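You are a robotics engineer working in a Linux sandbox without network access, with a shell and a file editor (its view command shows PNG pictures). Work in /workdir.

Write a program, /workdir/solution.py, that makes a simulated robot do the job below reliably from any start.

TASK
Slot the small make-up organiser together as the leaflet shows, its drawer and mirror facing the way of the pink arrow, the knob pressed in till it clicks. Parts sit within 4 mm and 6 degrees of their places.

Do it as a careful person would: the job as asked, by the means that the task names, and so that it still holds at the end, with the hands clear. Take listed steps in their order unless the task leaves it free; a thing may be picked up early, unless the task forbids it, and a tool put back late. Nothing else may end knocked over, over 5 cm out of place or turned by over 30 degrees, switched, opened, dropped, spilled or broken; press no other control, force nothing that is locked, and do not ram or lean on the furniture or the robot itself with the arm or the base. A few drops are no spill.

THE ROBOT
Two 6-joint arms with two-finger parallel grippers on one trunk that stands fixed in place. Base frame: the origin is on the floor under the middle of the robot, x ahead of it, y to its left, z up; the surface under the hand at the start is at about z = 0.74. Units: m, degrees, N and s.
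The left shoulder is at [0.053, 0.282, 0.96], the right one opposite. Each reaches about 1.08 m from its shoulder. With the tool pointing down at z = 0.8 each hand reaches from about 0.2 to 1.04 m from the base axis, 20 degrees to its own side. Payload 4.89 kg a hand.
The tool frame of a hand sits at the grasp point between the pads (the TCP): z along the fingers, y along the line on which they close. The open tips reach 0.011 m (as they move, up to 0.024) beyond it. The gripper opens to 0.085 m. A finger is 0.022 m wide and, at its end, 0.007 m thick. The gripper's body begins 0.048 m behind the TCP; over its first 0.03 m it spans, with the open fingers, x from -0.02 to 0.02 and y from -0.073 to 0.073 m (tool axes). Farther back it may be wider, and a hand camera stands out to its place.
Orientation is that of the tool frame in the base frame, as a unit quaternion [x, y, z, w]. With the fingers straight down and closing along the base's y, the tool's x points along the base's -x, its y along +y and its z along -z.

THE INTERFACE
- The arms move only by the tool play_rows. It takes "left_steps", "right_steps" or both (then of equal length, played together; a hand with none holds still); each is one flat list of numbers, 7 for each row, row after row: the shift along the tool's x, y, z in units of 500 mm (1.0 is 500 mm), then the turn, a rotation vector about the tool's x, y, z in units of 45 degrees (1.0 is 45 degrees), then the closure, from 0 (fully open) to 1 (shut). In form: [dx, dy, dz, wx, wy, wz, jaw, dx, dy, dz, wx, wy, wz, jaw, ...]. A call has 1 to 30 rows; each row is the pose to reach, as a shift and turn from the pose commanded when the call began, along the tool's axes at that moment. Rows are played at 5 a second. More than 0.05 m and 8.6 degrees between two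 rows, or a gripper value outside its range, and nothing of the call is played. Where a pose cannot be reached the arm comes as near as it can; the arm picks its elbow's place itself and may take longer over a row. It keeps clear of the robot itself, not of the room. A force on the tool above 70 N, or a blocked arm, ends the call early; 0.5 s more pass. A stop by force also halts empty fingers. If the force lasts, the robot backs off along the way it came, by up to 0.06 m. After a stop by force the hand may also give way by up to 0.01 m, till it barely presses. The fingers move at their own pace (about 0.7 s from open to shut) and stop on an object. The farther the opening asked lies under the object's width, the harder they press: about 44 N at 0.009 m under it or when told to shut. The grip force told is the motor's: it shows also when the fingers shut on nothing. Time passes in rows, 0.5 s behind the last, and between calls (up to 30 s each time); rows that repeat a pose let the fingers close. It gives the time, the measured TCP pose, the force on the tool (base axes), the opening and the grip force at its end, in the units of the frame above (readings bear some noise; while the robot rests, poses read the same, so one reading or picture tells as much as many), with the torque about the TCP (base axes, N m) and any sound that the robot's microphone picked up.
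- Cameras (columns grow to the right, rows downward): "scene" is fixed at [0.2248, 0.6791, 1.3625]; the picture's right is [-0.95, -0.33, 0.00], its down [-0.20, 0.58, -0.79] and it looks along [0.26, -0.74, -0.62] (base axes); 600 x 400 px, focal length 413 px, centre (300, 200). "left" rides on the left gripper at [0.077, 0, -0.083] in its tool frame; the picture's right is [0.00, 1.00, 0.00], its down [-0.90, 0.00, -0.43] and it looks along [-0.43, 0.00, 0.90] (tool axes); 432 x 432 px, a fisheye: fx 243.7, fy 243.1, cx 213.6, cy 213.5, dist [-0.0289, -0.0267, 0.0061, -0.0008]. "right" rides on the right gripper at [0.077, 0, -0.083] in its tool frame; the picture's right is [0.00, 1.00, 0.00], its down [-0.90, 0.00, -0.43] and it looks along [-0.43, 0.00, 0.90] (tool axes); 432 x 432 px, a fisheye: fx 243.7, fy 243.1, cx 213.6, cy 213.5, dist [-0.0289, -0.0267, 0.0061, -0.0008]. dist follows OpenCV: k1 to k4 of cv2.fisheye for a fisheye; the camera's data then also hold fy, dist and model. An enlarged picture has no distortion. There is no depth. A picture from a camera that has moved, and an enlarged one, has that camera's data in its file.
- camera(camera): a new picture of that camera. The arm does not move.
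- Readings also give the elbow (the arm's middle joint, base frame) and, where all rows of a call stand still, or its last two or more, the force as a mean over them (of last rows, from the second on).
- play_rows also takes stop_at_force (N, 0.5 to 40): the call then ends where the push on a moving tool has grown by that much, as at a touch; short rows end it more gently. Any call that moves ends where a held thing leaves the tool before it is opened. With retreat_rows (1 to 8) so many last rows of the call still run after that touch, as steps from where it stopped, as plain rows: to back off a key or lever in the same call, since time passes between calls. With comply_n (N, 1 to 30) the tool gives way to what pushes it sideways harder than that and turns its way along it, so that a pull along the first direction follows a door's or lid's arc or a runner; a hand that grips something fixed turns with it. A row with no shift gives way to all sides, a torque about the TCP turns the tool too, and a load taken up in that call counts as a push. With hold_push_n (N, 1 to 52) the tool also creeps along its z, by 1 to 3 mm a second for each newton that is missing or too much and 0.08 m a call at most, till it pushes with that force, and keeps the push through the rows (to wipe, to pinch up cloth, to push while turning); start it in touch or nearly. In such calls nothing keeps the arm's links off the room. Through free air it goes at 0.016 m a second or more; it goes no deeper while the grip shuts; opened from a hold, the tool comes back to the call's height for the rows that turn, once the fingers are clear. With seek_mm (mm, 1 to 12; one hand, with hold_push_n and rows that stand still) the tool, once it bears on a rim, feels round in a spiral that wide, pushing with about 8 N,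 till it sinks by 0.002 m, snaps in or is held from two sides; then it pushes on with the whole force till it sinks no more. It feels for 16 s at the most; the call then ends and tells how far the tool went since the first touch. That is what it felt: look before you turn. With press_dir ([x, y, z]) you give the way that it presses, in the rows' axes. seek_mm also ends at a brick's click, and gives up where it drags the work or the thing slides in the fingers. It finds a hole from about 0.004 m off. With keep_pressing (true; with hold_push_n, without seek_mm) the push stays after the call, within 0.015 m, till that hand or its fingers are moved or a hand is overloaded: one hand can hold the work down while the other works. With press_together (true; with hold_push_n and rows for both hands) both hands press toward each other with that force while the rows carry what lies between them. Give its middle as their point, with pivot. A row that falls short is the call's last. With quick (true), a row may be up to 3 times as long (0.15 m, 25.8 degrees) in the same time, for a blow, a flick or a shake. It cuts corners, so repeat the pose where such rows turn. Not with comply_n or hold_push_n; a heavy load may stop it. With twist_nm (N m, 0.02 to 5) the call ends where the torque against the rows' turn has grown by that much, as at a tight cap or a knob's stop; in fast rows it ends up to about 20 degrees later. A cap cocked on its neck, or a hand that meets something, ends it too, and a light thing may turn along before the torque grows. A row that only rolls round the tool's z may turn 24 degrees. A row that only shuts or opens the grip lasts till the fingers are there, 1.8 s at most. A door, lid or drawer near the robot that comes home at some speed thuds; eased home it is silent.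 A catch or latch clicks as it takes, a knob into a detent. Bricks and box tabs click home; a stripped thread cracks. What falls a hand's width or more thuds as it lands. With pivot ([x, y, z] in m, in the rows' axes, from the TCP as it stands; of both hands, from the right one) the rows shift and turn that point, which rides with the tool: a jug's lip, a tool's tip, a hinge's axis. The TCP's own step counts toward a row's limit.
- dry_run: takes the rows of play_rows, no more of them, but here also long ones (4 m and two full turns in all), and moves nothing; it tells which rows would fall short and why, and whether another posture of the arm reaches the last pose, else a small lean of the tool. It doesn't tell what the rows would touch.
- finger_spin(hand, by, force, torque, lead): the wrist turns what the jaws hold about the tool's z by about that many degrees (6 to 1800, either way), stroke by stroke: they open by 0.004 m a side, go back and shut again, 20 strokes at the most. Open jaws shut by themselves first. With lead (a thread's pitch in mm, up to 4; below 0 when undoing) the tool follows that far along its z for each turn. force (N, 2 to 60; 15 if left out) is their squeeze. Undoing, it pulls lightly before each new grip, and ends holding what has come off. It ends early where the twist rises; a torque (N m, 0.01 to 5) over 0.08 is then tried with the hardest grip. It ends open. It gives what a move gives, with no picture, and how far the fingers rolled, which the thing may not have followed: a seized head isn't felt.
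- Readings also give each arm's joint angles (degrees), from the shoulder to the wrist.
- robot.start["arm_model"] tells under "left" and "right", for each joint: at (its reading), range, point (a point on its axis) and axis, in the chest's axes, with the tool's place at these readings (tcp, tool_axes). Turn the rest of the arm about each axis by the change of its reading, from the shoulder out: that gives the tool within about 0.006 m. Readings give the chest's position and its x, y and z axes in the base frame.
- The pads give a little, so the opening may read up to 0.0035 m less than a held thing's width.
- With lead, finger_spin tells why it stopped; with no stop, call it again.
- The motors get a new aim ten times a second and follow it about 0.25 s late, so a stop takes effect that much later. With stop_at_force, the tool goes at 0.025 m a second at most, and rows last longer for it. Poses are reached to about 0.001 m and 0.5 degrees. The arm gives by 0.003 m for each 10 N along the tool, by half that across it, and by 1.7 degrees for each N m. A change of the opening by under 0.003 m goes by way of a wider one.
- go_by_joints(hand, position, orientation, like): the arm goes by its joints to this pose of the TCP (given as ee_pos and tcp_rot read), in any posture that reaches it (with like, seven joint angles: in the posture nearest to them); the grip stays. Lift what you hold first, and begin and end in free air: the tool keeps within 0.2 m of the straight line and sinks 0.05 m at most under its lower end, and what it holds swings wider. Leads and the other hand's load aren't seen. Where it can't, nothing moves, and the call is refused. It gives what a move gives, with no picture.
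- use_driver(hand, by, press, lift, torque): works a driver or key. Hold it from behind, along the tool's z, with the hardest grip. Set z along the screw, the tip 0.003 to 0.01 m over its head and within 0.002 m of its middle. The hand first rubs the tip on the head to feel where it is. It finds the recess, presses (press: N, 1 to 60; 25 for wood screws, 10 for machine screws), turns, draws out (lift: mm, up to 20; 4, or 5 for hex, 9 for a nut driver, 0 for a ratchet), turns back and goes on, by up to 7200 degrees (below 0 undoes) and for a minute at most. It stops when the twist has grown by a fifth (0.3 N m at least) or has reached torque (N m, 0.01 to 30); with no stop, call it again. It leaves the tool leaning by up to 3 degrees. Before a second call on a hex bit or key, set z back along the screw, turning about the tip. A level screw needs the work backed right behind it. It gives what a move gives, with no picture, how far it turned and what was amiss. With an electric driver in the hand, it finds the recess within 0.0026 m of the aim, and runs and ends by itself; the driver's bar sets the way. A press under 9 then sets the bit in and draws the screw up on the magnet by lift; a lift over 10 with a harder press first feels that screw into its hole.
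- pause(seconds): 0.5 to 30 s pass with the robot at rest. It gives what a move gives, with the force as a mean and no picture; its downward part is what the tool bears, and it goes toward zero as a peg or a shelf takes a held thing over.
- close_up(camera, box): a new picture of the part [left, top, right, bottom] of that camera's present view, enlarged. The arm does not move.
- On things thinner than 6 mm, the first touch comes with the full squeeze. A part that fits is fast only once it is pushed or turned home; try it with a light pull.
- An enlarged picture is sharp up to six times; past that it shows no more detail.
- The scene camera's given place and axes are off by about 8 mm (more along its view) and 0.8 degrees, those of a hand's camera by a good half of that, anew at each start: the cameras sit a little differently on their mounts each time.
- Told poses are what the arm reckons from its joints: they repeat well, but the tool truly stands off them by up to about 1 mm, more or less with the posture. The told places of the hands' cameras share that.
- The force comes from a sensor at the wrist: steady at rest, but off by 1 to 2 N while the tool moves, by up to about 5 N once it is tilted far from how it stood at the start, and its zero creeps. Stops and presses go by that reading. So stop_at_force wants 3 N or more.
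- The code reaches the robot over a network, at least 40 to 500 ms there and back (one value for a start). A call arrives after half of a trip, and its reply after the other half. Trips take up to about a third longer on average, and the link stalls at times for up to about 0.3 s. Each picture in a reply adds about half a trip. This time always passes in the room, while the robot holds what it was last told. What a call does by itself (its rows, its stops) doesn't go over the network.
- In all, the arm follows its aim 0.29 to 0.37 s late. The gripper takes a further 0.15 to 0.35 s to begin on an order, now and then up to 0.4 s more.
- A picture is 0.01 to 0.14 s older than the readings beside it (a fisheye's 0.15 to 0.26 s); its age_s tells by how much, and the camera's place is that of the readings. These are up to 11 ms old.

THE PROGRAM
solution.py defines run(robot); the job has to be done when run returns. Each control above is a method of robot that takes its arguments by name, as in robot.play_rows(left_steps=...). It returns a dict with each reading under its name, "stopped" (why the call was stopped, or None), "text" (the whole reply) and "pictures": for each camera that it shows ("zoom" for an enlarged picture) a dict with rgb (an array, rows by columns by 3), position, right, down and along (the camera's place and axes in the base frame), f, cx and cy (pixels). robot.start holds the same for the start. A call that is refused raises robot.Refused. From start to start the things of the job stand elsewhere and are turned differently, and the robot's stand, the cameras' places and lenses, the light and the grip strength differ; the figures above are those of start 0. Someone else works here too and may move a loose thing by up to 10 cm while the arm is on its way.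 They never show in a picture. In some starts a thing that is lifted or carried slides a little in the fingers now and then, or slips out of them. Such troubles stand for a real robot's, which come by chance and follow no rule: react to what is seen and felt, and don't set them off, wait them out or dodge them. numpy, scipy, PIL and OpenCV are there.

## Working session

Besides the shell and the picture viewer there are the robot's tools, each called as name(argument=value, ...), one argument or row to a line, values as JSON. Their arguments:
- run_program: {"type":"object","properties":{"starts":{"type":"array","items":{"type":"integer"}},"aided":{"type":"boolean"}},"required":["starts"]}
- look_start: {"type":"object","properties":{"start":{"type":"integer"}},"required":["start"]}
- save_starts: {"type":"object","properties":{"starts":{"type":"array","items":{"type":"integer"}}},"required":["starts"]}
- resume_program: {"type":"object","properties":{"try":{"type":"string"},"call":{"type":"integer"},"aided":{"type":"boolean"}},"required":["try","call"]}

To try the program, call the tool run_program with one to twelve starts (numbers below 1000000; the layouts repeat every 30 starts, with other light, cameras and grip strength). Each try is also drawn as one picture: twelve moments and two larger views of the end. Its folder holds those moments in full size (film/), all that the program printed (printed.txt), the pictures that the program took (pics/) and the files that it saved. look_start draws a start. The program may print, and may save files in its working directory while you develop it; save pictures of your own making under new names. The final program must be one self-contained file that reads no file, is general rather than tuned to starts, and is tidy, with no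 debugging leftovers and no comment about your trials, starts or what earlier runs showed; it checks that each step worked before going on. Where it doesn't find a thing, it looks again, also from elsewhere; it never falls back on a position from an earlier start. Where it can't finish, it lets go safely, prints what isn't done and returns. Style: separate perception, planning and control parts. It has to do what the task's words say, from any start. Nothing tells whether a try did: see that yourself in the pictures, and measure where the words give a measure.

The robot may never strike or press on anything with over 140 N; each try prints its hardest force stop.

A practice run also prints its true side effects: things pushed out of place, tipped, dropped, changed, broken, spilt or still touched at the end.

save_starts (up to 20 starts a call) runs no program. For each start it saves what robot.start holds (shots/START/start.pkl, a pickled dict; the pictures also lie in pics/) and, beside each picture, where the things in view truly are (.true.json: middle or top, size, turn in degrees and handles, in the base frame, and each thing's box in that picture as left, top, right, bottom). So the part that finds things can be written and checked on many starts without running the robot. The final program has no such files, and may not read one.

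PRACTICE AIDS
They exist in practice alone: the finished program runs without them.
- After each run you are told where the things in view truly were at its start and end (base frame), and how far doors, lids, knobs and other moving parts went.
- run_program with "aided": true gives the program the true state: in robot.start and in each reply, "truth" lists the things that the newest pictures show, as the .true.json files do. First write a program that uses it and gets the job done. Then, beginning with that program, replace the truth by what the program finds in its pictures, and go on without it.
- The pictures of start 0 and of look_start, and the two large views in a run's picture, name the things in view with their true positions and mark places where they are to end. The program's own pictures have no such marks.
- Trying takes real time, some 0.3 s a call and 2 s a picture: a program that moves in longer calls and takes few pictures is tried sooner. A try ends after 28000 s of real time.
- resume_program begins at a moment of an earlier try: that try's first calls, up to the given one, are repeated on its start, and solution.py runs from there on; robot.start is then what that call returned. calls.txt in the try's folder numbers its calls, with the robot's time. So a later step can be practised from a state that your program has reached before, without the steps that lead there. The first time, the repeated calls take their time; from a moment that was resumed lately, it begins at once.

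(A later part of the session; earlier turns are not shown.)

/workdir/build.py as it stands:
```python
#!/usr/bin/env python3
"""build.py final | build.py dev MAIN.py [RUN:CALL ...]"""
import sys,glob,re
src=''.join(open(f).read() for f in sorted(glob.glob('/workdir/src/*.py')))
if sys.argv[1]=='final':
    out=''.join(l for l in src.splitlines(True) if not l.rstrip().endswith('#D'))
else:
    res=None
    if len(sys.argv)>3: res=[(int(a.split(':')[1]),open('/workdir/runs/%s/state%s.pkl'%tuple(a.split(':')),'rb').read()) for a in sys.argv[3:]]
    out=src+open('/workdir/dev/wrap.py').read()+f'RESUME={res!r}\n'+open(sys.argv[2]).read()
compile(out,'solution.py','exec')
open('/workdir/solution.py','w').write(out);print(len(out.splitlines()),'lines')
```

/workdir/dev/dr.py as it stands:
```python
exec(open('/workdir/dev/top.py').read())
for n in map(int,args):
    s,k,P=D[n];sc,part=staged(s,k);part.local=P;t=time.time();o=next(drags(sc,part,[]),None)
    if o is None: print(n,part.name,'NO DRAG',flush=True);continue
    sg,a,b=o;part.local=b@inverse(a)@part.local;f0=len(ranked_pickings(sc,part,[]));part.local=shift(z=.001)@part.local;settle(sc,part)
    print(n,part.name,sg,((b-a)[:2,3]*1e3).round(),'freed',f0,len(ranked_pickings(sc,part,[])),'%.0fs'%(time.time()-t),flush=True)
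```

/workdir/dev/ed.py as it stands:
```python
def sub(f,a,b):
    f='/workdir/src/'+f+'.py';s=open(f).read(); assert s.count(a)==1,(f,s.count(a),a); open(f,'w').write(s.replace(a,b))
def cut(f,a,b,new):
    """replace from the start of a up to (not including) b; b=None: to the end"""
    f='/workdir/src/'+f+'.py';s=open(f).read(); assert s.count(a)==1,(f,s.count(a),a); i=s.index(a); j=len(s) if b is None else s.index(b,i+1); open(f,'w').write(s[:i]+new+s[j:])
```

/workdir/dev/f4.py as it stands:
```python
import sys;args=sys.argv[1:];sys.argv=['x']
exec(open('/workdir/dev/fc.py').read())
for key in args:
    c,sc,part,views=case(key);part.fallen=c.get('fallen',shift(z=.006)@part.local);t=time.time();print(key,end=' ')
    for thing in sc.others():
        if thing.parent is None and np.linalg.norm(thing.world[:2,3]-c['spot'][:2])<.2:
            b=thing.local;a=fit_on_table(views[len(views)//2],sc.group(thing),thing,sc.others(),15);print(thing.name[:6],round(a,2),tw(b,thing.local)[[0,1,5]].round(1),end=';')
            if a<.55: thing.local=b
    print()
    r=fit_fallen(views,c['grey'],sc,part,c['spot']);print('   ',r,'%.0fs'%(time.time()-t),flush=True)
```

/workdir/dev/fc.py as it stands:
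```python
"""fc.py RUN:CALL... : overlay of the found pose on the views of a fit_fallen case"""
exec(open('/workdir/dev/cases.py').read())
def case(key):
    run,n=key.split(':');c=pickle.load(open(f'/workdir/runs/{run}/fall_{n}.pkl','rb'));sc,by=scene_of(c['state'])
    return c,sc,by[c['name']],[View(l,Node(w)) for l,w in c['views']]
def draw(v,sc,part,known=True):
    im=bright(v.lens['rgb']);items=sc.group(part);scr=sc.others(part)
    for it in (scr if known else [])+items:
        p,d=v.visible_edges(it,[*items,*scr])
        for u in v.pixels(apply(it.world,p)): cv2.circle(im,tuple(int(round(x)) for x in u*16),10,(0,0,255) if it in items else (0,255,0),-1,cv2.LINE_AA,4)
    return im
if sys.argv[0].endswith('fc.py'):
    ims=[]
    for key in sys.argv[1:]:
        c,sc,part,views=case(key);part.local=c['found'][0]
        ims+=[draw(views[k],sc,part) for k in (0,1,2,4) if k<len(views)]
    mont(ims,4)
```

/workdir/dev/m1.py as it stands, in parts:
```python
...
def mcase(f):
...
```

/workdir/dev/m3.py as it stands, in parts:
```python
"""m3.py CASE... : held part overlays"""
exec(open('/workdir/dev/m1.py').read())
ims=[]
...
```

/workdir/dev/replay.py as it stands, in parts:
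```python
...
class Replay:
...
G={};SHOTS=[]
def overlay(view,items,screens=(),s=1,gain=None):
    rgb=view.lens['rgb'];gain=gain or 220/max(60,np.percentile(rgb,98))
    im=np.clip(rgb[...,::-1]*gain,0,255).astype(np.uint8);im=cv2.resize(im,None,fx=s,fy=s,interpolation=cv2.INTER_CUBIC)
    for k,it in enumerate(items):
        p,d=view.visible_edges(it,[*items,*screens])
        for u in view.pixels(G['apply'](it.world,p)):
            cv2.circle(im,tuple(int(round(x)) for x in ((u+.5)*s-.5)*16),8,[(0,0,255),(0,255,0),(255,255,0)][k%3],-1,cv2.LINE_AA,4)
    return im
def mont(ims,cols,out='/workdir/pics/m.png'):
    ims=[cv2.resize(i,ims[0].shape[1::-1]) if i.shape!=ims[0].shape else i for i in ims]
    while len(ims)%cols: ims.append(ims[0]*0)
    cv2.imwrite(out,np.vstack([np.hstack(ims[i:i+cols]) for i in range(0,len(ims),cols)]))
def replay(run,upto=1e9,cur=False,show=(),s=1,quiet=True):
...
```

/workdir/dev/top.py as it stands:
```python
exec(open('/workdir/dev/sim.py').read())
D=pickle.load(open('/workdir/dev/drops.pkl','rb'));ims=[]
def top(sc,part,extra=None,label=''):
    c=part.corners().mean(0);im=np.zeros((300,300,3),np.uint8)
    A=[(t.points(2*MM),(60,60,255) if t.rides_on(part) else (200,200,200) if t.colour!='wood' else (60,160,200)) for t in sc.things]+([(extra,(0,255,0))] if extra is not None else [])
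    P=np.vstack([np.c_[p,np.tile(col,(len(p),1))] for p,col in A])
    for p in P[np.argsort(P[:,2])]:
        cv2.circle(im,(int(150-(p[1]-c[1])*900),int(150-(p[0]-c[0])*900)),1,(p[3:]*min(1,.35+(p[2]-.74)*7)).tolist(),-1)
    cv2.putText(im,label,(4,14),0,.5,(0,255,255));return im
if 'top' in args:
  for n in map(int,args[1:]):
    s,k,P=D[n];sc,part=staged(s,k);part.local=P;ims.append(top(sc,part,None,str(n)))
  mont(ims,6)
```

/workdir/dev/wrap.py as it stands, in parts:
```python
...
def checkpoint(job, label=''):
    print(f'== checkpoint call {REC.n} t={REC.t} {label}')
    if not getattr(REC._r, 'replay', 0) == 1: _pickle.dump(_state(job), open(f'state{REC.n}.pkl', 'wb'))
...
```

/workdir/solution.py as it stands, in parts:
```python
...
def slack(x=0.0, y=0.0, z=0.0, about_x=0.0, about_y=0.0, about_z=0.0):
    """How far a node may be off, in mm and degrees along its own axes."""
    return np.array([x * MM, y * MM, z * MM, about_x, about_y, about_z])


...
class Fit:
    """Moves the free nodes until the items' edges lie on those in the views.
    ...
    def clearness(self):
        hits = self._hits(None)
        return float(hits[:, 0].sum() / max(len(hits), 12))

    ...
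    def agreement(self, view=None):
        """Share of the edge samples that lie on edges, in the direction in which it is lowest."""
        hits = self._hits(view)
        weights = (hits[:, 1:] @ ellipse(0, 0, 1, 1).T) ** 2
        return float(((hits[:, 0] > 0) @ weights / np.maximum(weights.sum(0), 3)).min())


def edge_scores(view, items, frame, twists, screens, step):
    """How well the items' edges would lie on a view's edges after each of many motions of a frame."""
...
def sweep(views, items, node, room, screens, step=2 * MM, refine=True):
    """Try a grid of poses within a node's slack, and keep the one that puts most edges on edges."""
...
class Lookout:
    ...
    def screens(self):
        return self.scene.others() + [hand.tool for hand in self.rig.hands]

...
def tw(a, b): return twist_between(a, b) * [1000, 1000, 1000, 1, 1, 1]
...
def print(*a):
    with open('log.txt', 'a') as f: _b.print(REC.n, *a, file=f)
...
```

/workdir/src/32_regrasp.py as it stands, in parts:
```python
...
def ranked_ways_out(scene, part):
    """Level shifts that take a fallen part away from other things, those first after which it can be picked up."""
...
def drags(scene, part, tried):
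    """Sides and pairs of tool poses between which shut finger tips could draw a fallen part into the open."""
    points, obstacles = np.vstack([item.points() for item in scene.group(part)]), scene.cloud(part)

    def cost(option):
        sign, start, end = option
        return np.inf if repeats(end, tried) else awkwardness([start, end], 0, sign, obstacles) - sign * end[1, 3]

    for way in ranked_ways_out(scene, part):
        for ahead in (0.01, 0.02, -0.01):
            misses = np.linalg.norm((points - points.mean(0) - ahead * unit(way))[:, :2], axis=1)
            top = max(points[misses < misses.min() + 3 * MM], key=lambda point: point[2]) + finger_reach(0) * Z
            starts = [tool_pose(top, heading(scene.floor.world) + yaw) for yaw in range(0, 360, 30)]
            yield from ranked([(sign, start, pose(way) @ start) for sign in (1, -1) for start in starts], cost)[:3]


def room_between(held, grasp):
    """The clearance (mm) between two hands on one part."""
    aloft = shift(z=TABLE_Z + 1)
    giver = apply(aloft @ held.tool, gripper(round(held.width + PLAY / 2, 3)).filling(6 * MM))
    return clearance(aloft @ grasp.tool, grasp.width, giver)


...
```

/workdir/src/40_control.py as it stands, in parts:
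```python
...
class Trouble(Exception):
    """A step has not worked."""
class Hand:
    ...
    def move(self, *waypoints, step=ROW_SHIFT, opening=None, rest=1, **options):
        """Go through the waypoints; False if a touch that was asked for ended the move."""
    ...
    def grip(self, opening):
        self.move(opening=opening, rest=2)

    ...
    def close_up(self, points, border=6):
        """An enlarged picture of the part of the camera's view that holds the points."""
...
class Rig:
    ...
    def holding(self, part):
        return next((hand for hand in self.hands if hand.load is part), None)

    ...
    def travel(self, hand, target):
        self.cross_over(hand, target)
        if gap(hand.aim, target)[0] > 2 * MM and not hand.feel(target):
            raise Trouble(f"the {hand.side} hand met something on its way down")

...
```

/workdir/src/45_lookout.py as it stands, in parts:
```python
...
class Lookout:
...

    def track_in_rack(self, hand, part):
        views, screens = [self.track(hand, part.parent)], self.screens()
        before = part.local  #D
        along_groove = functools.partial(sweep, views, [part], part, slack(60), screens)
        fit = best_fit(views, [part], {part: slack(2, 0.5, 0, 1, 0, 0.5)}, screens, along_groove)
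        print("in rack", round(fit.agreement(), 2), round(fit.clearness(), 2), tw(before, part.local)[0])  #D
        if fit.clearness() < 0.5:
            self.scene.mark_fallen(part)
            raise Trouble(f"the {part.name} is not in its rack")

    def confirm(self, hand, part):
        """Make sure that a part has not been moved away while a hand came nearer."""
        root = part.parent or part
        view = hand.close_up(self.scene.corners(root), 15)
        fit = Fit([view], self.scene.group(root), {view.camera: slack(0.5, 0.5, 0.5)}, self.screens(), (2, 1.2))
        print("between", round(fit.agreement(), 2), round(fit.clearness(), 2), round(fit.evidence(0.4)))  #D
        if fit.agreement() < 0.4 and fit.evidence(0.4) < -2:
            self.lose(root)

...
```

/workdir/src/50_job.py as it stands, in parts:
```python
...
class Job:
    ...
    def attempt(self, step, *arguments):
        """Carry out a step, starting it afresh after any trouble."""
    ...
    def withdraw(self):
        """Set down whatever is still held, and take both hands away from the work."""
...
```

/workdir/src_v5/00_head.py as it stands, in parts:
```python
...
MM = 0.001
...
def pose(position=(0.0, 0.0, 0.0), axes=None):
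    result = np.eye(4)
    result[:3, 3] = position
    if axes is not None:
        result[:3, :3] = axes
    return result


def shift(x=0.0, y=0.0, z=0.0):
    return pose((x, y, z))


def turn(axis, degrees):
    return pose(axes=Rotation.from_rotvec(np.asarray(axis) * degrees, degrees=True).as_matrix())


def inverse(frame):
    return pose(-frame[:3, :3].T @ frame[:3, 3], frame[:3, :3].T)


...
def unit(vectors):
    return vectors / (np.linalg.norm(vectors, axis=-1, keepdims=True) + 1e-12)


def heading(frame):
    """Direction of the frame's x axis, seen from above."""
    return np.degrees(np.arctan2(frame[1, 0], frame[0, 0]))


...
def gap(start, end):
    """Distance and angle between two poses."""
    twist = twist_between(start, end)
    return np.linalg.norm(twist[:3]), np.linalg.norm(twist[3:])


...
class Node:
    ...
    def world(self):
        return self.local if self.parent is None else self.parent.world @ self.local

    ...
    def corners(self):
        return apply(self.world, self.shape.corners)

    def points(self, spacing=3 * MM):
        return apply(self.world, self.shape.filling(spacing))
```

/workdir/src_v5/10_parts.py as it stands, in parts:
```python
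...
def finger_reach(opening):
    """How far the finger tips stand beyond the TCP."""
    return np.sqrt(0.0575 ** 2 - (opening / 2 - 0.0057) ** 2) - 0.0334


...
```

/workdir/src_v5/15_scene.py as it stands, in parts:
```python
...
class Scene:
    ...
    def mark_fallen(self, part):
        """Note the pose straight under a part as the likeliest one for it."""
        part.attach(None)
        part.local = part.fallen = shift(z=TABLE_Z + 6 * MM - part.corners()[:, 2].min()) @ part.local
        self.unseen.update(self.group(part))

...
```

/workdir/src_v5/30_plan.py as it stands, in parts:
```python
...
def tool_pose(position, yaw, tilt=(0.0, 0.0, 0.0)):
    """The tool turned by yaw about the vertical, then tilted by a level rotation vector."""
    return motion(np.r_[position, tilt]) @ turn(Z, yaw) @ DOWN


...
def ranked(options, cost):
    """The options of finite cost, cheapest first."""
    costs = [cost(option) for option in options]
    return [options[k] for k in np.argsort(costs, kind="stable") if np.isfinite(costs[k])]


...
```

```bash
cd /workdir && sed -n 1,106p src/10_parts.py
```

```text
# =============================================================================
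# The parts, and their places on the organiser's floor
# (floor frame: x along it, y away from the pink arrow, z up from its top face)
# =============================================================================

TABLE_Z = 0.74
PANEL = 5
FLOOR_THICKNESS = 10 * MM
UPRIGHT = turn(X, 90)
TALL_X, LOW_X, POCKET_X = 42.5, 107.5, 75
FRONT_Y, BACK_Y, MAST_Y = -54, 57, 19
HOLE_Z = 22
WALL_LEAN = 4.4
KNOB_WIDTH = 15
GLASS = 0, 27.5, 31, 23.2


def panel(outline, marks=()):
    """A panel standing in its own xz plane; marks are on the face towards -y."""
    return Shape([Slab(outline, PANEL, UPRIGHT, marks=marks)])


def tab(middle):
    return [(middle + x, z) for x, z in ((-12, 0), (-12, -6.4), (-10.4, -8), (10.4, -8), (12, -6.4), (12, 0))]


def notch(middle, top, bottom, width=5.8):
    half = [(width / 2 + 1.8, top), (width / 2, top - 1.8), (width / 2, bottom)]
    return [(middle + x, z) for x, z in mirrored(half)]


def wall(rear_top, front_top):
    return panel([(-65, 0)] + tab(-32) + tab(30) + [(65, 0), (65, 77), (64, 78)] + notch(BACK_Y, 78, 42)
                 + rear_top + notch(0, 78, 55.7) + [(-8, 78), (-12, 73), (-13.7, 56)]
                 + front_top + notch(FRONT_Y, 56, 35.6) + [(-62, 56), (-65, 53)])


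def pocket_panel(shoulder, top):
    return panel(mirrored(tab(0)[3:] + [(25.6, 0), (29.6, 8), (29.6, shoulder), (35, shoulder)] + top))


def floor_shape():
    slots = [rectangle(side * x - 2.8, y - 12.3, side * x + 2.8, y + 12.3)
             for side in (-1, 1) for x in (TALL_X, LOW_X) for y in (-32, 30)]
    slots += [rectangle(side * POCKET_X - 12.3, y - 2.8, side * POCKET_X + 12.3, y + 2.8)
              for side in (-1, 1) for y in (FRONT_Y, 0)]
    arrow = [(-10, -57.3), (10, -57.3), (0, -68)]
    return Shape([Slab(rectangle(-120, -70, 120, 70), 10, shift(z=-5 * MM), slots, [arrow])], 4 * MM)


FLOOR = floor_shape()
LOW_SIDE = wall([], [])
TALL_WALL = wall(notch(42, 78, 46, 10.8) + [(31, 78), (31, 137.5), (28.5, 140)] + notch(MAST_Y, 140, 126)
                 + [(9.5, 140), (7, 137.5), (7, 78)], notch(-31.2, 56, 46, 20.8))
DIVIDER = pocket_panel(56, [(35, 78)])
POCKET_FRONT = pocket_panel(36, [(35, 56), (17, 56), (10, 48)])
BACK = panel(mirrored([(x + dx, z) for x in (TALL_X, LOW_X) for dx, z in
                       ((-5.7, 0), (-2.9, 4.5), (-2.9, 42.4), (2.9, 42.4), (2.9, 4.5), (5.7, 0))]
                      + [(119, 0), (119, 78), (110, 87), (60, 96)]))
MIRROR = panel(mirrored([(13, 0), (25.7, 7), (35.2, 19), (37.7, 31), (48.5, 31), (48.5, 45), (34, 45),
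                         (31.3, 67), (12.5, 56)]), marks=[ellipse(*GLASS)])
COVER = Shape([Slab(mirrored([(39.4, -59.5), (39.4, -35.7), (44.8, -35.7), (44.8, -15.7), (39.4, -15.7),
                              (39.4, 42.5), (44.8, 42.5), (44.8, 52.5), (39.4, 52.5), (39.4, 59.5)]),
                    PANEL, shift(z=2.5 * MM))])
DRAWER = Shape([Slab(mirrored([(35.5, 55.7), (35.5, -54.5), (39, -54.5), (39, 59.2)]), 41.4, shift(z=20.7 * MM)),
                block((-35.5, -54.5, 0), (35.5, 55.7, 3))])
DRAWER_FRONT = panel(rectangle(-39, 0, 39, 43.5), marks=[ellipse(0, HOLE_Z, 2.9, 2.9, 12)])
KNOB = Turned([(1.2, -16.6), (2.3, -15), (2.3, -12.01), (6, -12), (6, -11), (3.3, -9.5), (3.3, -5.5), (7.5, -4),
               (7.5, 4), (5, 5.5), (1, 6.1)])
HOLDER = Shape([Slab(rectangle(-25, -25, 25, 25), 12, shift(z=6 * MM), marks=[ellipse(0, 0, 3.5, 3.5, 12)])])
LEAFLET = Shape([Slab(rectangle(0, -210, 327, 210), 2, turn(Y, -54))], 10 * MM)


def rack(length, depth, height, grooves):
    ribs = [block((-length / 2, y + side * 3.05, 6), (length / 2, y + side * 8.8, height))
            for y in grooves for side in (-1, 1)]
    return Shape([block((-length / 2, -depth / 2, 0), (length / 2, depth / 2, 6))] + ribs, 8 * MM)


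def finger_reach(opening):
    """How far the finger tips stand beyond the TCP."""
    return np.sqrt(0.0575 ** 2 - (opening / 2 - 0.0057) ** 2) - 0.0334


@functools.lru_cache(None)
def gripper(opening, margin=0):
    """The hand's shape in the tool frame, grown by a margin (mm) except at the pads."""
    inner, tip = opening / 2 / MM, finger_reach(opening) / MM
    knuckle, knuckle_z = 65 + 0.19 * inner + margin, -62 - 0.55 * inner
    across = pose(axes=np.c_[Y, Z, X])
    slabs = []
    for side in (-1, 1):
        for width, outline in (
                (22, rectangle(inner, tip - 38, inner + 7, tip)),
                (16 + 2 * margin, rectangle(inner + 7, tip - 42, inner + 14 + margin, tip - 6 + margin / 2)),
                (38 + 2 * margin, [(inner + 1, tip - 43), (inner + 24, tip - 40 + margin),
                                   (inner + 33 + margin, tip - 48 + margin), (knuckle, knuckle_z + margin),
                                   (knuckle, knuckle_z - 12 - margin), (35, -95), (5, -80)])):
            slabs.append(Slab([(side * y, z) for y, z in outline], width, across))
    for low, high in (((-30, -38, -90), (30, 38, -64)), ((-57, -20, -102), (-35, 20, -64)),
                      ((64, -17, -120), (103, 17, -78)), ((30, -8, -125), (70, 8, -102))):
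        slabs.append(block(np.array(low) - margin, np.array(high) + margin))
    slabs.append(Slab(ellipse(0, 0, 41 + margin, 41 + margin, 8), 215 + 2 * margin, shift(z=-192 * MM)))
    return Shape(slabs, 20 * MM)
```

```bash
cd /workdir && cat > /tmp/ed3.py <<'EOF'
exec(open('/workdir/dev/ed.py').read())
cut('32_regrasp','    for way in ranked_ways_out(scene, part):','def room_between','''    for way, lean, ahead in itertools.product(ranked_ways_out(scene, part), (0, 25, -25), (0.01, 0.02, -0.01)):
        misses = np.linalg.norm((points - points.mean(0) - ahead * unit(way))[:, :2], axis=1)
        top = max(points[misses < misses.min() + 3 * MM], key=lambda point: point[2])
        starts = [tool_pose(top, heading(scene.floor.world) + yaw, lean * np.cross(Z, unit(way)))
                  @ shift(z=-finger_reach(0) - abs(lean) / 6 * MM) for yaw in range(0, 360, 30)]
        yield from ranked([(sign, start, pose(way) @ start) for sign in (1, -1) for start in starts], cost)[:3]


''')
EOF
python3 /tmp/ed3.py; export OMP_NUM_THREADS=1; (python3 dev/dr.py 6 28 102  > /tmp/c.txt 2>&1 & python3 dev/dr.py 30 53 66 > /tmp/d.txt 2>&1; wait; cat /tmp/c.txt /tmp/d.txt | sort -n)
```

```text
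6 first pocket front 1 [-70.   0.] freed 12 14 17s
28 first divider NO DRAG
30 first pocket front 1 [-70.   4.] freed 8 8 18s
53 second divider -1 [-40.   0.] freed 37 42 29s
66 first pocket front 1 [-70.   0.] freed 4 4 15s
102 first pocket front 1 [-63.  30.] freed 16 20 19s
```

```bash
cd /workdir && cat > dev/rk.py <<'EOF'
"""rk.py RUN... : what the groove sweep would do in each track_in_rack of a recorded run"""
import sys,os
a=sys.argv[1:];sys.argv=sys.argv[:1];__name__='x'
exec(open('/workdir/dev/replay.py').read())
for run in a:
    G.clear();exec(open(f'/workdir/runs/{run}/solution.py').read(),G);G['print']=lambda *a,**k:None
    L=G['Lookout'];old=L.track_in_rack;tr=L.track
    def track(self,hand,root,tr=tr): self.last=tr(self,hand,root);return self.last
    def hook(self,hand,part,old=old,run=run):
        b=part.local;old(self,hand,part);keep=part.local;part.local=b;views=[self.last];scr=self.screens();sl=G['slack']
        fit=G['best_fit'](views,[part],{part:sl(2,.5,0,1,0,.5)},scr,lambda:G['sweep'](views,[part],part,sl(60),scr))
        print(run,G['REC'].n,part.name,'old %.1f new %.1f'%(G['tw'](b,keep)[0],G['tw'](b,part.local)[0]),round(fit.agreement(),2),round(fit.clearness(),2),flush=True);part.local=keep
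    L.track,L.track_in_rack=track,hook
    try: G['run'](Replay(run,330))
    except Stop: pass
EOF
export OMP_NUM_THREADS=1; (timeout 500 python3 dev/rk.py 024_start37 024_start33 024_start34 > /tmp/a.txt 2>&1 & timeout 500 python3 dev/rk.py 024_start36 024_start39 024_start44 > /tmp/b.txt 2>&1; wait; cat /tmp/a.txt /tmp/b.txt)
```

```text
024_start37 82 first tall wall old 0.1 new 0.1 0.55 0.77
024_start37 106 second tall wall old -0.0 new -0.0 0.61 0.77
024_start37 131 first low side old -0.0 new -0.0 0.71 0.79
024_start37 156 second low side old -0.0 new -0.0 0.72 0.8
024_start37 182 first divider old -0.1 new -0.1 0.88 0.83
024_start37 206 second divider old -0.1 new -0.2 0.88 0.84
024_start37 283 first pocket front old -0.1 new -0.1 0.75 0.83
024_start37 308 second pocket front old -0.1 new -0.1 0.44 0.7
024_start33 89 first tall wall old -0.0 new -0.0 0.66 0.77
024_start33 113 second tall wall old -0.1 new -0.1 0.66 0.77
024_start33 138 first low side old -0.1 new -0.1 0.72 0.78
024_start33 192 second low side old -0.1 new -0.1 0.77 0.81
024_start33 219 first divider old -0.2 new -0.2 1.0 0.89
024_start33 243 second divider old -0.2 new -0.2 0.75 0.87
024_start34 84 first tall wall old 0.2 new 0.2 0.74 0.81
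024_start34 108 second tall wall old 0.3 new 0.3 0.7 0.8
024_start36 118 first tall wall old 0.0 new 0.0 0.62 0.77
024_start36 142 second tall wall old -0.0 new -0.0 0.6 0.77
024_start36 217 first low side old 0.1 new 0.1 0.7 0.77
024_start36 242 second low side old -0.2 new -0.2 0.66 0.79
024_start36 268 first divider old -0.0 new -0.1 0.88 0.87
024_start36 292 second divider old -0.2 new -0.2 0.88 0.87
024_start36 317 first pocket front old -0.1 new -0.1 0.81 0.85
024_start39 86 first tall wall old 0.1 new 0.1 0.68 0.82
024_start39 110 second tall wall old -0.0 new -0.0 0.69 0.8
024_start39 135 first low side old 0.1 new 0.1 0.72 0.82
024_start39 160 second low side old 0.1 new 0.1 0.72 0.82
024_start39 187 first divider old -0.1 new -0.1 0.99 0.86
024_start39 211 second divider old -0.2 new -0.2 0.87 0.82
024_start39 290 first pocket front old -0.0 new -0.0 1.0 0.88
024_start39 315 second pocket front old -0.2 new -0.3 0.99 0.87
024_start44 85 first tall wall old -0.0 new -0.0 0.65 0.79
024_start44 162 second tall wall old 0.0 new 0.0 0.68 0.8
024_start44 187 first low side old 0.0 new 0.0 0.79 0.77
024_start44 213 second low side old 0.1 new 0.1 0.74 0.83
024_start44 239 first divider old -0.1 new -0.1 0.88 0.86
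024_start44 265 second divider old -0.2 new -0.2 0.88 0.87
024_start44 290 first pocket front old -0.2 new -0.2 0.93 0.86
```

```bash
cd /workdir && cat > dev/rk2.py <<'EOF'
import sys,os
sys.argv=sys.argv[:1];__name__='x'
exec(open('/workdir/dev/replay.py').read())
run='024_start37'
G.clear();exec(open(f'/workdir/runs/{run}/solution.py').read(),G);G['print']=lambda *a,**k:None
L=G['Lookout'];old=L.track_in_rack;tr=L.track
def track(self,hand,root,tr=tr): self.last=tr(self,hand,root);return self.last
def hook(self,hand,part,old=old,run=run):
    b=part.local;old(self,hand,part)
    if G['REC'].n==308:
        sc=self.scene;hands=[h.tool for h in self.rig.hands]
        pickle.dump(dict(things={t.name:(t.local,t.parent and t.parent.name,t in sc.unseen) for t in sc.things},hold=(b,hands[0].name),hands={h.name:(h.local,(h.shape.slabs[0].high[0]*-2)) for h in hands},views=[(self.last.lens,self.last.camera.world)]*3),open('/workdir/mc/rack_308.pk','wb'));raise Stop
L.track,L.track_in_rack=track,hook
try: G['run'](Replay(run,330))
except Stop: pass
EOF
export OMP_NUM_THREADS=1; python3 dev/rk2.py; cat > /tmp/t.py <<'EOF'
exec(open('/workdir/dev/m1.py').read())
c,sc,by,views,scr=mcase('/workdir/mc/rack_308.pk');p=by['second pocket front'];b=p.local;v=views[:1];ims=[overlay(v[0],[p],scr)]
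xs=np.arange(-40,41,4);tws=np.outer(xs,slack(1));print(dict(zip(xs.tolist(),edge_scores(v[0],[p],p.world,tws,scr,.004).round(2).tolist())))
for x in xs:
    p.local=b@shift(x*MM);f=Fit(v,[p],{p:slack(2,.5,0,1,0,.5)},scr);print(x,tw(b,p.local)[0],round(f.agreement(),2),round(f.clearness(),2))
p.local=b;sweep(v,[p],p,slack(60),scr);print(tw(b,p.local));ims.append(overlay(v[0],[p],scr));mont([cv2.resize(i,None,fx=1.6,fy=1.6) for i in ims],2)
EOF
python3 /tmp/t.py
```

```text
{-40: 0.6399999856948853, -36: 0.699999988079071, -32: 0.7099999785423279, -28: 0.699999988079071, -24: 0.7400000095367432, -20: 0.7599999904632568, -16: 0.800000011920929, -12: 0.8199999928474426, -8: 0.800000011920929, -4: 0.8100000023841858, 0: 0.7900000214576721, 4: 0.7699999809265137, 8: 0.7699999809265137, 12: 0.8199999928474426, 16: 0.7699999809265137, 20: 0.7099999785423279, 24: 0.6800000071525574, 28: 0.6600000262260437, 32: 0.6499999761581421, 36: 0.6100000143051147, 40: 0.5699999928474426}
-40 -39.98803571938738 0.25 0.57
-36 -36.12909517071158 0.38 0.62
-32 -31.99662604555215 0.44 0.68
-28 -27.608449966597885 0.25 0.7
-24 -24.716042696989902 0.32 0.72
-20 -20.39963785864391 0.32 0.74
-16 -13.983695077023212 0.38 0.78
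-12 -13.5339331106484 0.38 0.78
-8 -8.110474436626157 0.32 0.67
-4 -4.805464144425469 0.32 0.64
0 0.10713464748931606 0.38 0.68
4 4.426986304351816 0.36 0.75
8 9.174038741672067 0.36 0.76
12 12.169543977059133 0.43 0.78
16 16.644190773388694 0.71 0.67
20 19.884689960581873 0.49 0.63
24 24.509385187070816 0.18 0.59
28 27.766816112184493 0.5 0.59
32 33.28992463391377 0.47 0.56
36 35.10115731711778 0.28 0.48
40 40.4770583975366 0.26 0.42
[-12.   0.   0.   0.   0.   0.]
```

View /workdir/pics/m.png

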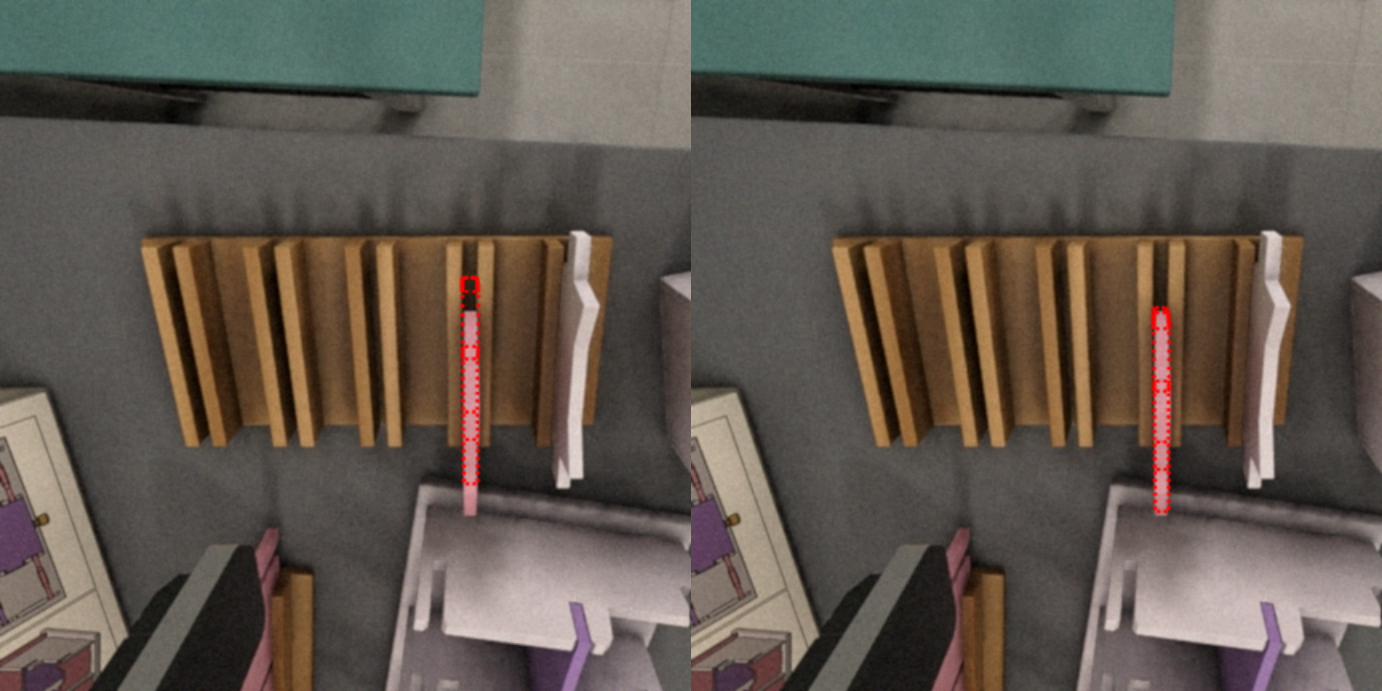

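```bash
cd /workdir && cat > /tmp/ed4.py <<'EOF'
exec(open('/workdir/dev/ed.py').read())
cut('45_lookout','    def track_in_rack(self, hand, part):','    def confirm(','''    def track_in_rack(self, hand, part):
        views, screens, before = [self.track(hand, part.parent)], self.screens(), part.local
        sweep(views, [part], part, slack(40), screens)
        fit = Fit(views, [part], {part: slack(2, 0.5, 0, 1, 0, 0.5)}, screens)
        print("in rack", round(fit.agreement(), 2), round(fit.clearness(), 2), tw(before, part.local)[:1])  #D
        if fit.clearness() < 0.5 or gap(before, part.local)[0] > 5 * MM:
            self.scene.mark_fallen(part)
            raise Trouble(f"the {part.name} does not stand in its rack as it did")

''')
EOF
python3 /tmp/ed4.py
sed -i "s/^        fit=G\['best_fit'\].*/        G['sweep'](views,[part],part,sl(40),scr);fit=G['Fit'](views,[part],{part:sl(2,.5,0,1,0,.5)},scr)/; s/Replay(run,330)/Replay(run,1e9)/" dev/rk.py
export OMP_NUM_THREADS=1; (timeout 560 python3 dev/rk.py 024_start33 024_start34 023_start28 > /tmp/a.txt 2>&1 & timeout 560 python3 dev/rk.py 024_start36 024_start39 024_start44 > /tmp/b.txt 2>&1; wait; cat /tmp/a.txt /tmp/b.txt | awk '{print $(NF-4), $(NF-2)}' | tr '\n' ';')
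```

```text
-0.0 -0.0;-0.1 -0.1;-0.1 -0.1;-0.1 -0.1;-0.2 -0.2;-0.2 -0.2;-0.2 -0.3;-0.1 -0.1;0.0 0.0;0.1 0.1;0.2 0.2;0.3 0.3;0.1 0.1;0.1 0.1;0.1 0.1;0.1 0.1;-0.2 -0.2;-0.0 -0.0;-0.3 -0.3;-0.3 -0.3;0.6 0.6;-0.4 -0.4;0.0 0.0;-0.0 -0.0;0.1 0.1;-0.2 -0.2;-0.0 -0.1;-0.2 -0.2;-0.1 -0.1;-0.1 -0.2;0.1 0.1;-0.1 -0.1;0.1 0.1;-0.0 -0.0;0.1 0.1;0.1 0.1;-0.1 -0.1;-0.2 -0.2;-0.0 -0.0;-0.2 -0.3;0.3 0.3;0.1 0.1;-0.0 -0.0;0.0 0.0;0.0 0.0;0.1 0.1;-0.1 -0.1;-0.2 -0.2;-0.2 -0.2;-0.2 -0.3;-0.0 -0.0;0.1 0.1;
```

```bash
cd /workdir && sed -i 's/^    print()$/    lean_walls(views,sc.loose_walls(),sc.others());print([round(tw(w.goal,w.local)[3]) for w in sc.loose_walls()])/; s/print(.   .,r,/print("   ",r[0],/' dev/f4.py; export OMP_NUM_THREADS=1; (python3 dev/f4.py 024_start41:317 > /tmp/a.txt 2>&1 & python3 dev/f4.py 024_start41:369 > /tmp/b.txt 2>&1; wait; cat /tmp/a.txt /tmp/b.txt); cat dev/e4.py; cat dev/wrap.py
```

```text
024_start41:317 floor 0.55 [-0.8 -0.1  0.2];knob h 1.0 [ 0. -0. -0.];drawer 0.8 [-0.  0.  0.];knob 0.5 [-0.  -0.1  0. ];narrow 0.82 [ 0.  0. -0.];long r 0.7 [ 0. -0.  0.];[-4, 4, 4, 0]
fallen [68, 106, 117] True 0.6 0.69 [433.8 -159.2 788.1 yaw -5.9 tilt 91.7]
    23.386888429522514 59s
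024_start41:369 floor 0.53 [-3.3 -1.4  0.8];knob h 0.86 [-0.  0.  0.];drawer 0.81 [-0.  0.  0.];knob 0.59 [-0.  0.  0.];[-4, 4, 4, 0]
fallen [47, 68, 94] True 0.61 0.78 [427.5 -141.1 758.8 yaw -86.2 tilt 1.2]
    18.79582789540291 58s
def main(robot, job):
    sc,L,R=job.scene,job.lookout,job.rig
    try:
        if not RESUME: job.assemble()
        for part in sc.parts:
            if part.rides_on(sc.floor): continue
            checkpoint(job,'next: '+part.name);job.attempt(job.add,part)
    except Trouble as t: print('Gave up:',t)
    job.withdraw();checkpoint(job,'end')
    for h in R.hands: h.close_up(sc.corners(sc.floor))


# ---------------- development wrapper ----------------
import pickle as _pickle, os as _os, traceback as _tb, time as _time
np.set_printoptions(precision=2, suppress=True, linewidth=220)
def tw(a, b): return twist_between(a, b) * [1000, 1000, 1000, 1, 1, 1]
def fmt(p): return f"[{p[0,3]*1000:.1f} {p[1,3]*1000:.1f} {p[2,3]*1000:.1f} yaw {heading(p):.1f} tilt {np.degrees(np.arccos(np.clip(p[2,2],-1,1))):.1f}]"
import builtins as _b
def print(*a):
    with open('log.txt', 'a') as f: _b.print(REC.n, *a, file=f)
def _pack(r):
    r = dict(r)
    if r.get('pictures'): r['pictures'] = {k: {**p, 'rgb': int(p['rgb'].sum())} for k, p in r['pictures'].items()}
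    return r
class _Rec:
    def __init__(s, robot):
        s._r = robot; s.start = robot.start; s.Refused = robot.Refused; s.n = 0; s.t = robot.start.get('t', 0)
        s._dump('start', {}, robot.start)
    def _dump(s, name, kw, r):
        if not getattr(s._r, 'replay', 0) == 1:
            with open('rec.pkl', 'ab') as f: _pickle.dump((name, kw, _pack(r)), f)
    def __getattr__(s, name):
        def call(**kw):
            s.n += 1
            try: r = getattr(s._r, name)(**kw)
            except s.Refused as e:
                s._dump(name, kw, {'refused': str(e)}); print('  REFUSED', name, e); raise
            s._dump(name, kw, r); s.t = r.get('t', s.t)
            for l in r['text'].splitlines():
                if name != 'dry_run' and any(w in l for w in ('sound', 'heard', 'reach', 'left the', 'slid', 'slip', 'blocked')) or l.startswith('stopped') and 'as was asked' not in l: print(f'  ! t={s.t}', l[:300])
            return r
        return call
def _state(job):
    return dict(leaflet=job.scene.leaflet.local, things={t.name: (t.local, t.parent and t.parent.name, t in job.scene.unseen) for t in job.scene.things}, fallen={p.name: p.fallen for p in job.scene.parts}, grasps={h.side: h.grasp and tuple(h.grasp) for h in job.rig.hands},
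                hands={h.side: (h.aim, h.mount, h.asked_opening, h.grey, {k: v for k, v in h.lens.items() if k != 'rgb'}) for h in job.rig.hands})
def checkpoint(job, label=''):
    print(f'== checkpoint call {REC.n} t={REC.t} {label}')
    if not getattr(REC._r, 'replay', 0) == 1: _pickle.dump(_state(job), open(f'state{REC.n}.pkl', 'wb'))
def restore(robot):
    if 'left_ee_pos' not in robot.start: robot.start = robot.pause(seconds=0.5)
    n, st = min([(n, _pickle.loads(b)) for n, b in RESUME], key=lambda c: sum(np.linalg.norm(v[0][:3, 3] - robot.start[k + '_ee_pos']) for k, v in c[1]['hands'].items())); REC.n += n
    robot.start = dict(robot.start, pictures={k: dict(v[4], rgb=np.zeros((432, 432, 3), np.uint8)) for k, v in st['hands'].items()})
    job = Job(robot); by = {t.name: t for t in job.scene.things + [h.tool for h in job.rig.hands]}
    job.scene.unseen = set(); job.lookout.depth_doubt = 0
    for n, (local, parent, unseen) in st['things'].items():
        by[n].local, by[n].parent = local, by.get(parent)
        if unseen: job.scene.unseen.add(by[n])
    job.scene.leaflet.local = st.get('leaflet', shift(.08) @ pose(job.scene.racks[2].world[:3, 3]))
    for h in job.rig.hands: h.aim, h.mount, h.asked_opening, h.grey, _ = st['hands'][h.side]
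    for h in job.rig.hands: h.load = next((p for p in job.scene.parts if p.parent is h.tool), None)
    for h in job.rig.hands:
        g = st.get('grasps', {}).get(h.side); h.grasp = g and Grasp(*g)
    for n in st.get('fallen', []): by[n].fallen = st['fallen'][n] if isinstance(st['fallen'], dict) else by[n].world
    return job
_ff = fit_fallen
def fit_fallen(views, grey, scene, part, spot):
    c = dict(name=part.name, state=dict(leaflet=scene.leaflet.local, things={t.name: (t.local, t.parent and t.parent.name, t in scene.unseen) for t in scene.things}), views=[(v.lens, v.camera.world) for v in views], spot=spot, grey=grey, fallen=part.fallen)
    if getattr(REC._r, 'replay', 0) == 1 and _os.path.exists(f'/workdir/runs/{REC._r.run}/fall_{REC.n}.pkl'):
        part.local, r = _pickle.load(open(f'/workdir/runs/{REC._r.run}/fall_{REC.n}.pkl', 'rb'))['found']; return r
    r = _ff(views, grey, scene, part, spot); c['found'] = part.local, r
    _pickle.dump(c, open(f'fall_{REC.n}.pkl', 'wb')); return r
def run(robot):
    global REC
    REC = _Rec(robot); t0 = _time.time()
    try: main(REC, restore(REC) if RESUME else Job(REC))
    except Exception: print(_tb.format_exc())
    print(f'== end call {REC.n} t={REC.t} real {_time.time()-t0:.0f} cpu {_time.process_time():.0f}')
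```

```bash
cd /workdir && sed -i "s/c\['found'\] = part.local, r/c['found'] = r[1], r/" dev/wrap.py && cat > dev/e11.py <<'EOF'
def main(robot, job):
    sc,L,R=job.scene,job.lookout,job.rig
    try:
        job.attempt(L.survey);job.attempt(job.lay_knob_down)
        for part in sc.parts[:9]:
            checkpoint(job,'next: '+part.name);job.attempt(job.add,part)
    except Trouble as t: print('Gave up:',t)
    job.withdraw();checkpoint(job,'end')
    for h in R.hands: h.close_up(sc.corners(sc.floor))
_slot,_todo=Job.slot_in,{}
def slot_in(job,part):
    sc,R=job.scene,job.rig
    if part is sc.parts[6] and not _todo:
        _todo[1]=1;hand=R.holding(part)
        t=sc.floor.world@shift(0,-.012,.06)@turn(X,-8)@inverse(part.local)
        R.travel(hand,t);hand.grip(hand.opening+.03);print('== DROPPED',part.name);hand.move(shift(z=.03)@hand.aim);hand.grip(0)
    return _slot(job,part)
Job.slot_in=slot_in
EOF
python3 build.py dev dev/e11.py
```

```text
2441 lines
```

run_program(
  starts=[45,46,47,48],
)

```text
start 45: the program ran to its end; ended at 1347 s after 532 calls; force stops 0; side effects: none; picture: runs/025_start45/film.png
truly, at the start (base frame, m): white organiser floor middle [0.399, 0.039, 0.745], turned -90.0 degrees; low white side middle [0.463, 0.263, 0.789], turned -78.0 degrees; low white side middle [0.502, 0.272, 0.789], turned -78.0 degrees; tall white wall middle [0.541, 0.28, 0.82], turned -78.0 degrees; tall white wall middle [0.58, 0.288, 0.82], turned -78.0 degrees; pink pocket front middle [0.461, -0.163, 0.778], turned -88.0 degrees; lilac divider middle [0.537, -0.161, 0.789], turned -88.0 degrees; pink pocket front middle [0.499, -0.162, 0.778], turned -88.0 degrees; lilac divider middle [0.575, -0.16, 0.789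], turned -88.0 degrees; long pink back middle [0.568, 0.03, 0.794], turned -114.0 degrees; small organiser drawer middle [0.321, -0.154, 0.762], turned -101.0 degrees; lilac drawer cover middle [0.284, 0.277, 0.752], turned 132.0 degrees; cat-ear mirror middle [0.423, -0.164, 0.779], turned -88.0 degrees; gold drawer knob middle [0.505, 0.076, 0.751], turned -155.0 degrees; narrow panel rack middle [0.499, -0.162, 0.754], turned -88.0 degrees; leaflet middle [0.75, 0.041, 0.873], turned -89.0 degrees
truly, at the end (base frame, m): white organiser floor middle [0.404, 0.042, 0.745], turned -89.0 degrees; low white side middle [0.406, -0.066, 0.785], turned 0.0 degrees; low white side middle [0.403, 0.149, 0.785], turned 0.0 degrees; tall white wall middle [0.405, -0.001, 0.816], turned 0.0 degrees; tall white wall middle [0.403, 0.084, 0.816], turned 0.0 degrees; pink pocket front middle [0.351, -0.034, 0.774], turned -89.0 degrees; lilac divider middle [0.405, -0.034, 0.785], turned -89.0 degrees; pink pocket front middle [0.349, 0.116, 0.774], turned -89.0 degrees; lilac divider middle [0.403, 0.116, 0.785], turned -89.0 degrees; long pink back middle [0.461, 0.042, 0.798], turned -89.0 degrees; small organiser drawer middle [0.321, -0.154, 0.762], turned -101.0 degrees; lilac drawer cover middle [0.284, 0.277, 0.752], turned 132.0 degrees; cat-ear mirror middle [0.425, -0.164, 0.779], turned -89.0 degrees; gold drawer knob middle [0.394, 0.229, 0.748], turned -171.0 degrees; wide panel rack middle [0.521, 0.276, 0.754], turned -78.0 degrees; narrow panel rack middle [0.5, -0.162, 0.754], turned -89.0 degrees

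start 46: the program ran to its end; ended at 900 s after 418 calls; force stops 0; side effects: none; picture: runs/025_start46/film.png
truly, at the start (base frame, m): white organiser floor middle [0.433, 0.048, 0.745], turned -85.0 degrees; low white side middle [0.387, 0.259, 0.789], turned -79.0 degrees; low white side middle [0.427, 0.267, 0.789], turned -79.0 degrees; tall white wall middle [0.466, 0.274, 0.82], turned -79.0 degrees; tall white wall middle [0.505, 0.282, 0.82], turned -79.0 degrees; pink pocket front middle [0.434, -0.146, 0.778], turned -92.0 degrees; lilac divider middle [0.51, -0.149, 0.789], turned -92.0 degrees; pink pocket front middle [0.472, -0.147, 0.778], turned -92.0 degrees; lilac divider middle [0.548, -0.15, 0.789], turned -92.0 degrees; long pink back middle [0.561, 0.04, 0.794], turned -90.0 degrees; small organiser drawer middle [0.285, -0.182, 0.762], turned -102.0 degrees; lilac drawer cover middle [0.275, 0.296, 0.752], turned 8.0 degrees; cat-ear mirror middle [0.396, -0.145, 0.779], turned -92.0 degrees; gold drawer knob middle [0.253, -0.098, 0.751], turned -123.0 degrees; leaflet middle [0.713, 0.068, 0.873], turned -96.0 degrees; wide panel rack middle [0.446, 0.27, 0.754], turned -79.0 degrees
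truly, at the end (base frame, m): white organiser floor middle [0.435, 0.048, 0.745], turned -85.0 degrees; low white side middle [0.444, -0.06, 0.785], turned 4.0 degrees; low white side middle [0.427, 0.155, 0.785], turned 4.0 degrees; tall white wall middle [0.439, 0.005, 0.816], turned 4.0 degrees; tall white wall middle [0.432, 0.09, 0.816], turned 4.0 degrees; pink pocket front middle [0.388, -0.032, 0.774], turned -85.0 degrees; lilac divider middle [0.442, -0.027, 0.785], turned -85.0 degrees; pink pocket front middle [0.376, 0.118, 0.774], turned -85.0 degrees; lilac divider middle [0.43, 0.122, 0.785], turned -85.0 degrees; long pink back middle [0.493, 0.052, 0.798], turned 95.0 degrees; small organiser drawer middle [0.285, -0.182, 0.762], turned -102.0 degrees; lilac drawer cover middle [0.275, 0.296, 0.752], turned 8.0 degrees; cat-ear mirror middle [0.396, -0.145, 0.779], turned -92.0 degrees; gold drawer knob middle [0.276, 0.072, 0.747], turned -5.0 degrees; narrow panel rack middle [0.472, -0.147, 0.754], turned -92.0 degrees; green muslin cloth middle [0.608, 0.469, 0.757], its own corners [[0.612, 0.567, 0.742], [0.675, 0.549, 0.741], [0.724, 0.417, 0.753], [0.516, 0.456, 0.744]], 31% lying open

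start 47: the program ran to its end; ended at 857 s after 431 calls; force stops 0; side effects: none; picture: runs/025_start47/film.png
truly, at the start (base frame, m): white organiser floor middle [0.409, 0.003, 0.745], turned -100.0 degrees; low white side middle [0.47, 0.23, 0.789], turned -91.0 degrees; low white side middle [0.51, 0.229, 0.789], turned -91.0 degrees; tall white wall middle [0.55, 0.228, 0.82], turned -91.0 degrees; tall white wall middle [0.59, 0.227, 0.82], turned -91.0 degrees; pink pocket front middle [0.445, -0.219, 0.778], turned -99.0 degrees; lilac divider middle [0.52, -0.231, 0.789], turned -99.0 degrees; pink pocket front middle [0.482, -0.225, 0.778], turned -99.0 degrees; lilac divider middle [0.557, -0.236, 0.789], turned -99.0 degrees; long pink back middle [0.597, 0.002, 0.794], turned -105.0 degrees; small organiser drawer middle [0.297, -0.223, 0.762], turned -110.0 degrees; lilac drawer cover middle [0.361, 0.315, 0.752], turned 101.0 degrees; cat-ear mirror middle [0.407, -0.214, 0.779], turned -99.0 degrees; gold drawer knob middle [0.24, -0.132, 0.751], turned 170.0 degrees; wide panel rack middle [0.53, 0.229, 0.754], turned -91.0 degrees; long panel rack middle [0.597, 0.002, 0.752], turned -105.0 degrees
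truly, at the end (base frame, m): white organiser floor middle [0.408, 0.005, 0.745], turned -99.0 degrees; low white side middle [0.391, -0.101, 0.785], turned -9.0 degrees; low white side middle [0.425, 0.111, 0.785], turned -9.0 degrees; tall white wall middle [0.401, -0.037, 0.816], turned -9.0 degrees; tall white wall middle [0.415, 0.047, 0.816], turned -9.0 degrees; pink pocket front middle [0.342, -0.061, 0.774], turned -99.0 degrees; lilac divider middle [0.396, -0.069, 0.785], turned -100.0 degrees; pink pocket front middle [0.366, 0.087, 0.774], turned -99.0 degrees; lilac divider middle [0.42, 0.079, 0.785], turned -99.0 degrees; long pink back middle [0.464, -0.004, 0.798], turned 81.0 degrees; small organiser drawer middle [0.297, -0.223, 0.762], turned -110.0 degrees; lilac drawer cover middle [0.361, 0.315, 0.752], turned 101.0 degrees; cat-ear mirror middle [0.408, -0.213, 0.779], turned -99.0 degrees; gold drawer knob middle [0.324, 0.19, 0.748], turned 51.0 degrees; wide panel rack middle [0.53, 0.229, 0.754], turned -91.0 degrees; narrow panel rack middle [0.483, -0.225, 0.754], turned -99.0 degrees

start 48: the program ran to its end; ended at 1017 s after 425 calls; force stops 0; side effects: none; picture: runs/025_start48/film.png
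truly, at the start (base frame, m): white organiser floor middle [0.451, 0.006, 0.745], turned -93.0 degrees; low white side middle [0.462, 0.223, 0.789], turned -91.0 degrees; low white side middle [0.502, 0.222, 0.789], turned -91.0 degrees; tall white wall middle [0.542, 0.222, 0.82], turned -91.0 degrees; tall white wall middle [0.582, 0.221, 0.82], turned -91.0 degrees; pink pocket front middle [0.521, -0.227, 0.778], turned -92.0 degrees; lilac divider middle [0.597, -0.229, 0.789], turned -92.0 degrees; pink pocket front middle [0.559, -0.228, 0.778], turned -92.0 degrees; lilac divider middle [0.635, -0.23, 0.789], turned -92.0 degrees; long pink back middle [0.571, -0.045, 0.794], turned -93.0 degrees; small organiser drawer middle [0.364, -0.24, 0.762], turned -90.0 degrees; lilac drawer cover middle [0.34, 0.319, 0.752], turned 5.0 degrees; cat-ear mirror middle [0.483, -0.226, 0.779], turned -92.0 degrees; gold drawer knob middle [0.514, -0.138, 0.751], turned 98.0 degrees; wide panel rack middle [0.522, 0.222, 0.754], turned -91.0 degrees; narrow panel rack middle [0.559, -0.228, 0.754], turned -92.0 degrees
truly, at the end (base frame, m): white organiser floor middle [0.452, 0.006, 0.745], turned -93.0 degrees; low white side middle [0.446, -0.102, 0.785], turned -3.0 degrees; low white side middle [0.458, 0.113, 0.785], turned -3.0 degrees; tall white wall middle [0.449, -0.037, 0.816], turned -3.0 degrees; tall white wall middle [0.454, 0.048, 0.816], turned -3.0 degrees; pink pocket front middle [0.394, -0.066, 0.774], turned -93.0 degrees; lilac divider middle [0.448, -0.069, 0.785], turned -93.0 degrees; pink pocket front middle [0.402, 0.083, 0.774], turned -93.0 degrees; lilac divider middle [0.455, 0.081, 0.785], turned -93.0 degrees; long pink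 back middle [0.509, 0.003, 0.798], turned 87.0 degrees; small organiser drawer middle [0.364, -0.24, 0.762], turned -90.0 degrees; lilac drawer cover middle [0.34, 0.319, 0.752], turned 5.0 degrees; cat-ear mirror middle [0.484, -0.226, 0.779], turned -92.0 degrees; gold drawer knob middle [0.347, 0.203, 0.747], turned 28.0 degrees; narrow panel rack middle [0.56, -0.228, 0.754], turned -92.0 degrees; wide panel rack middle [0.523, 0.222, 0.754], turned -91.0 degrees
```

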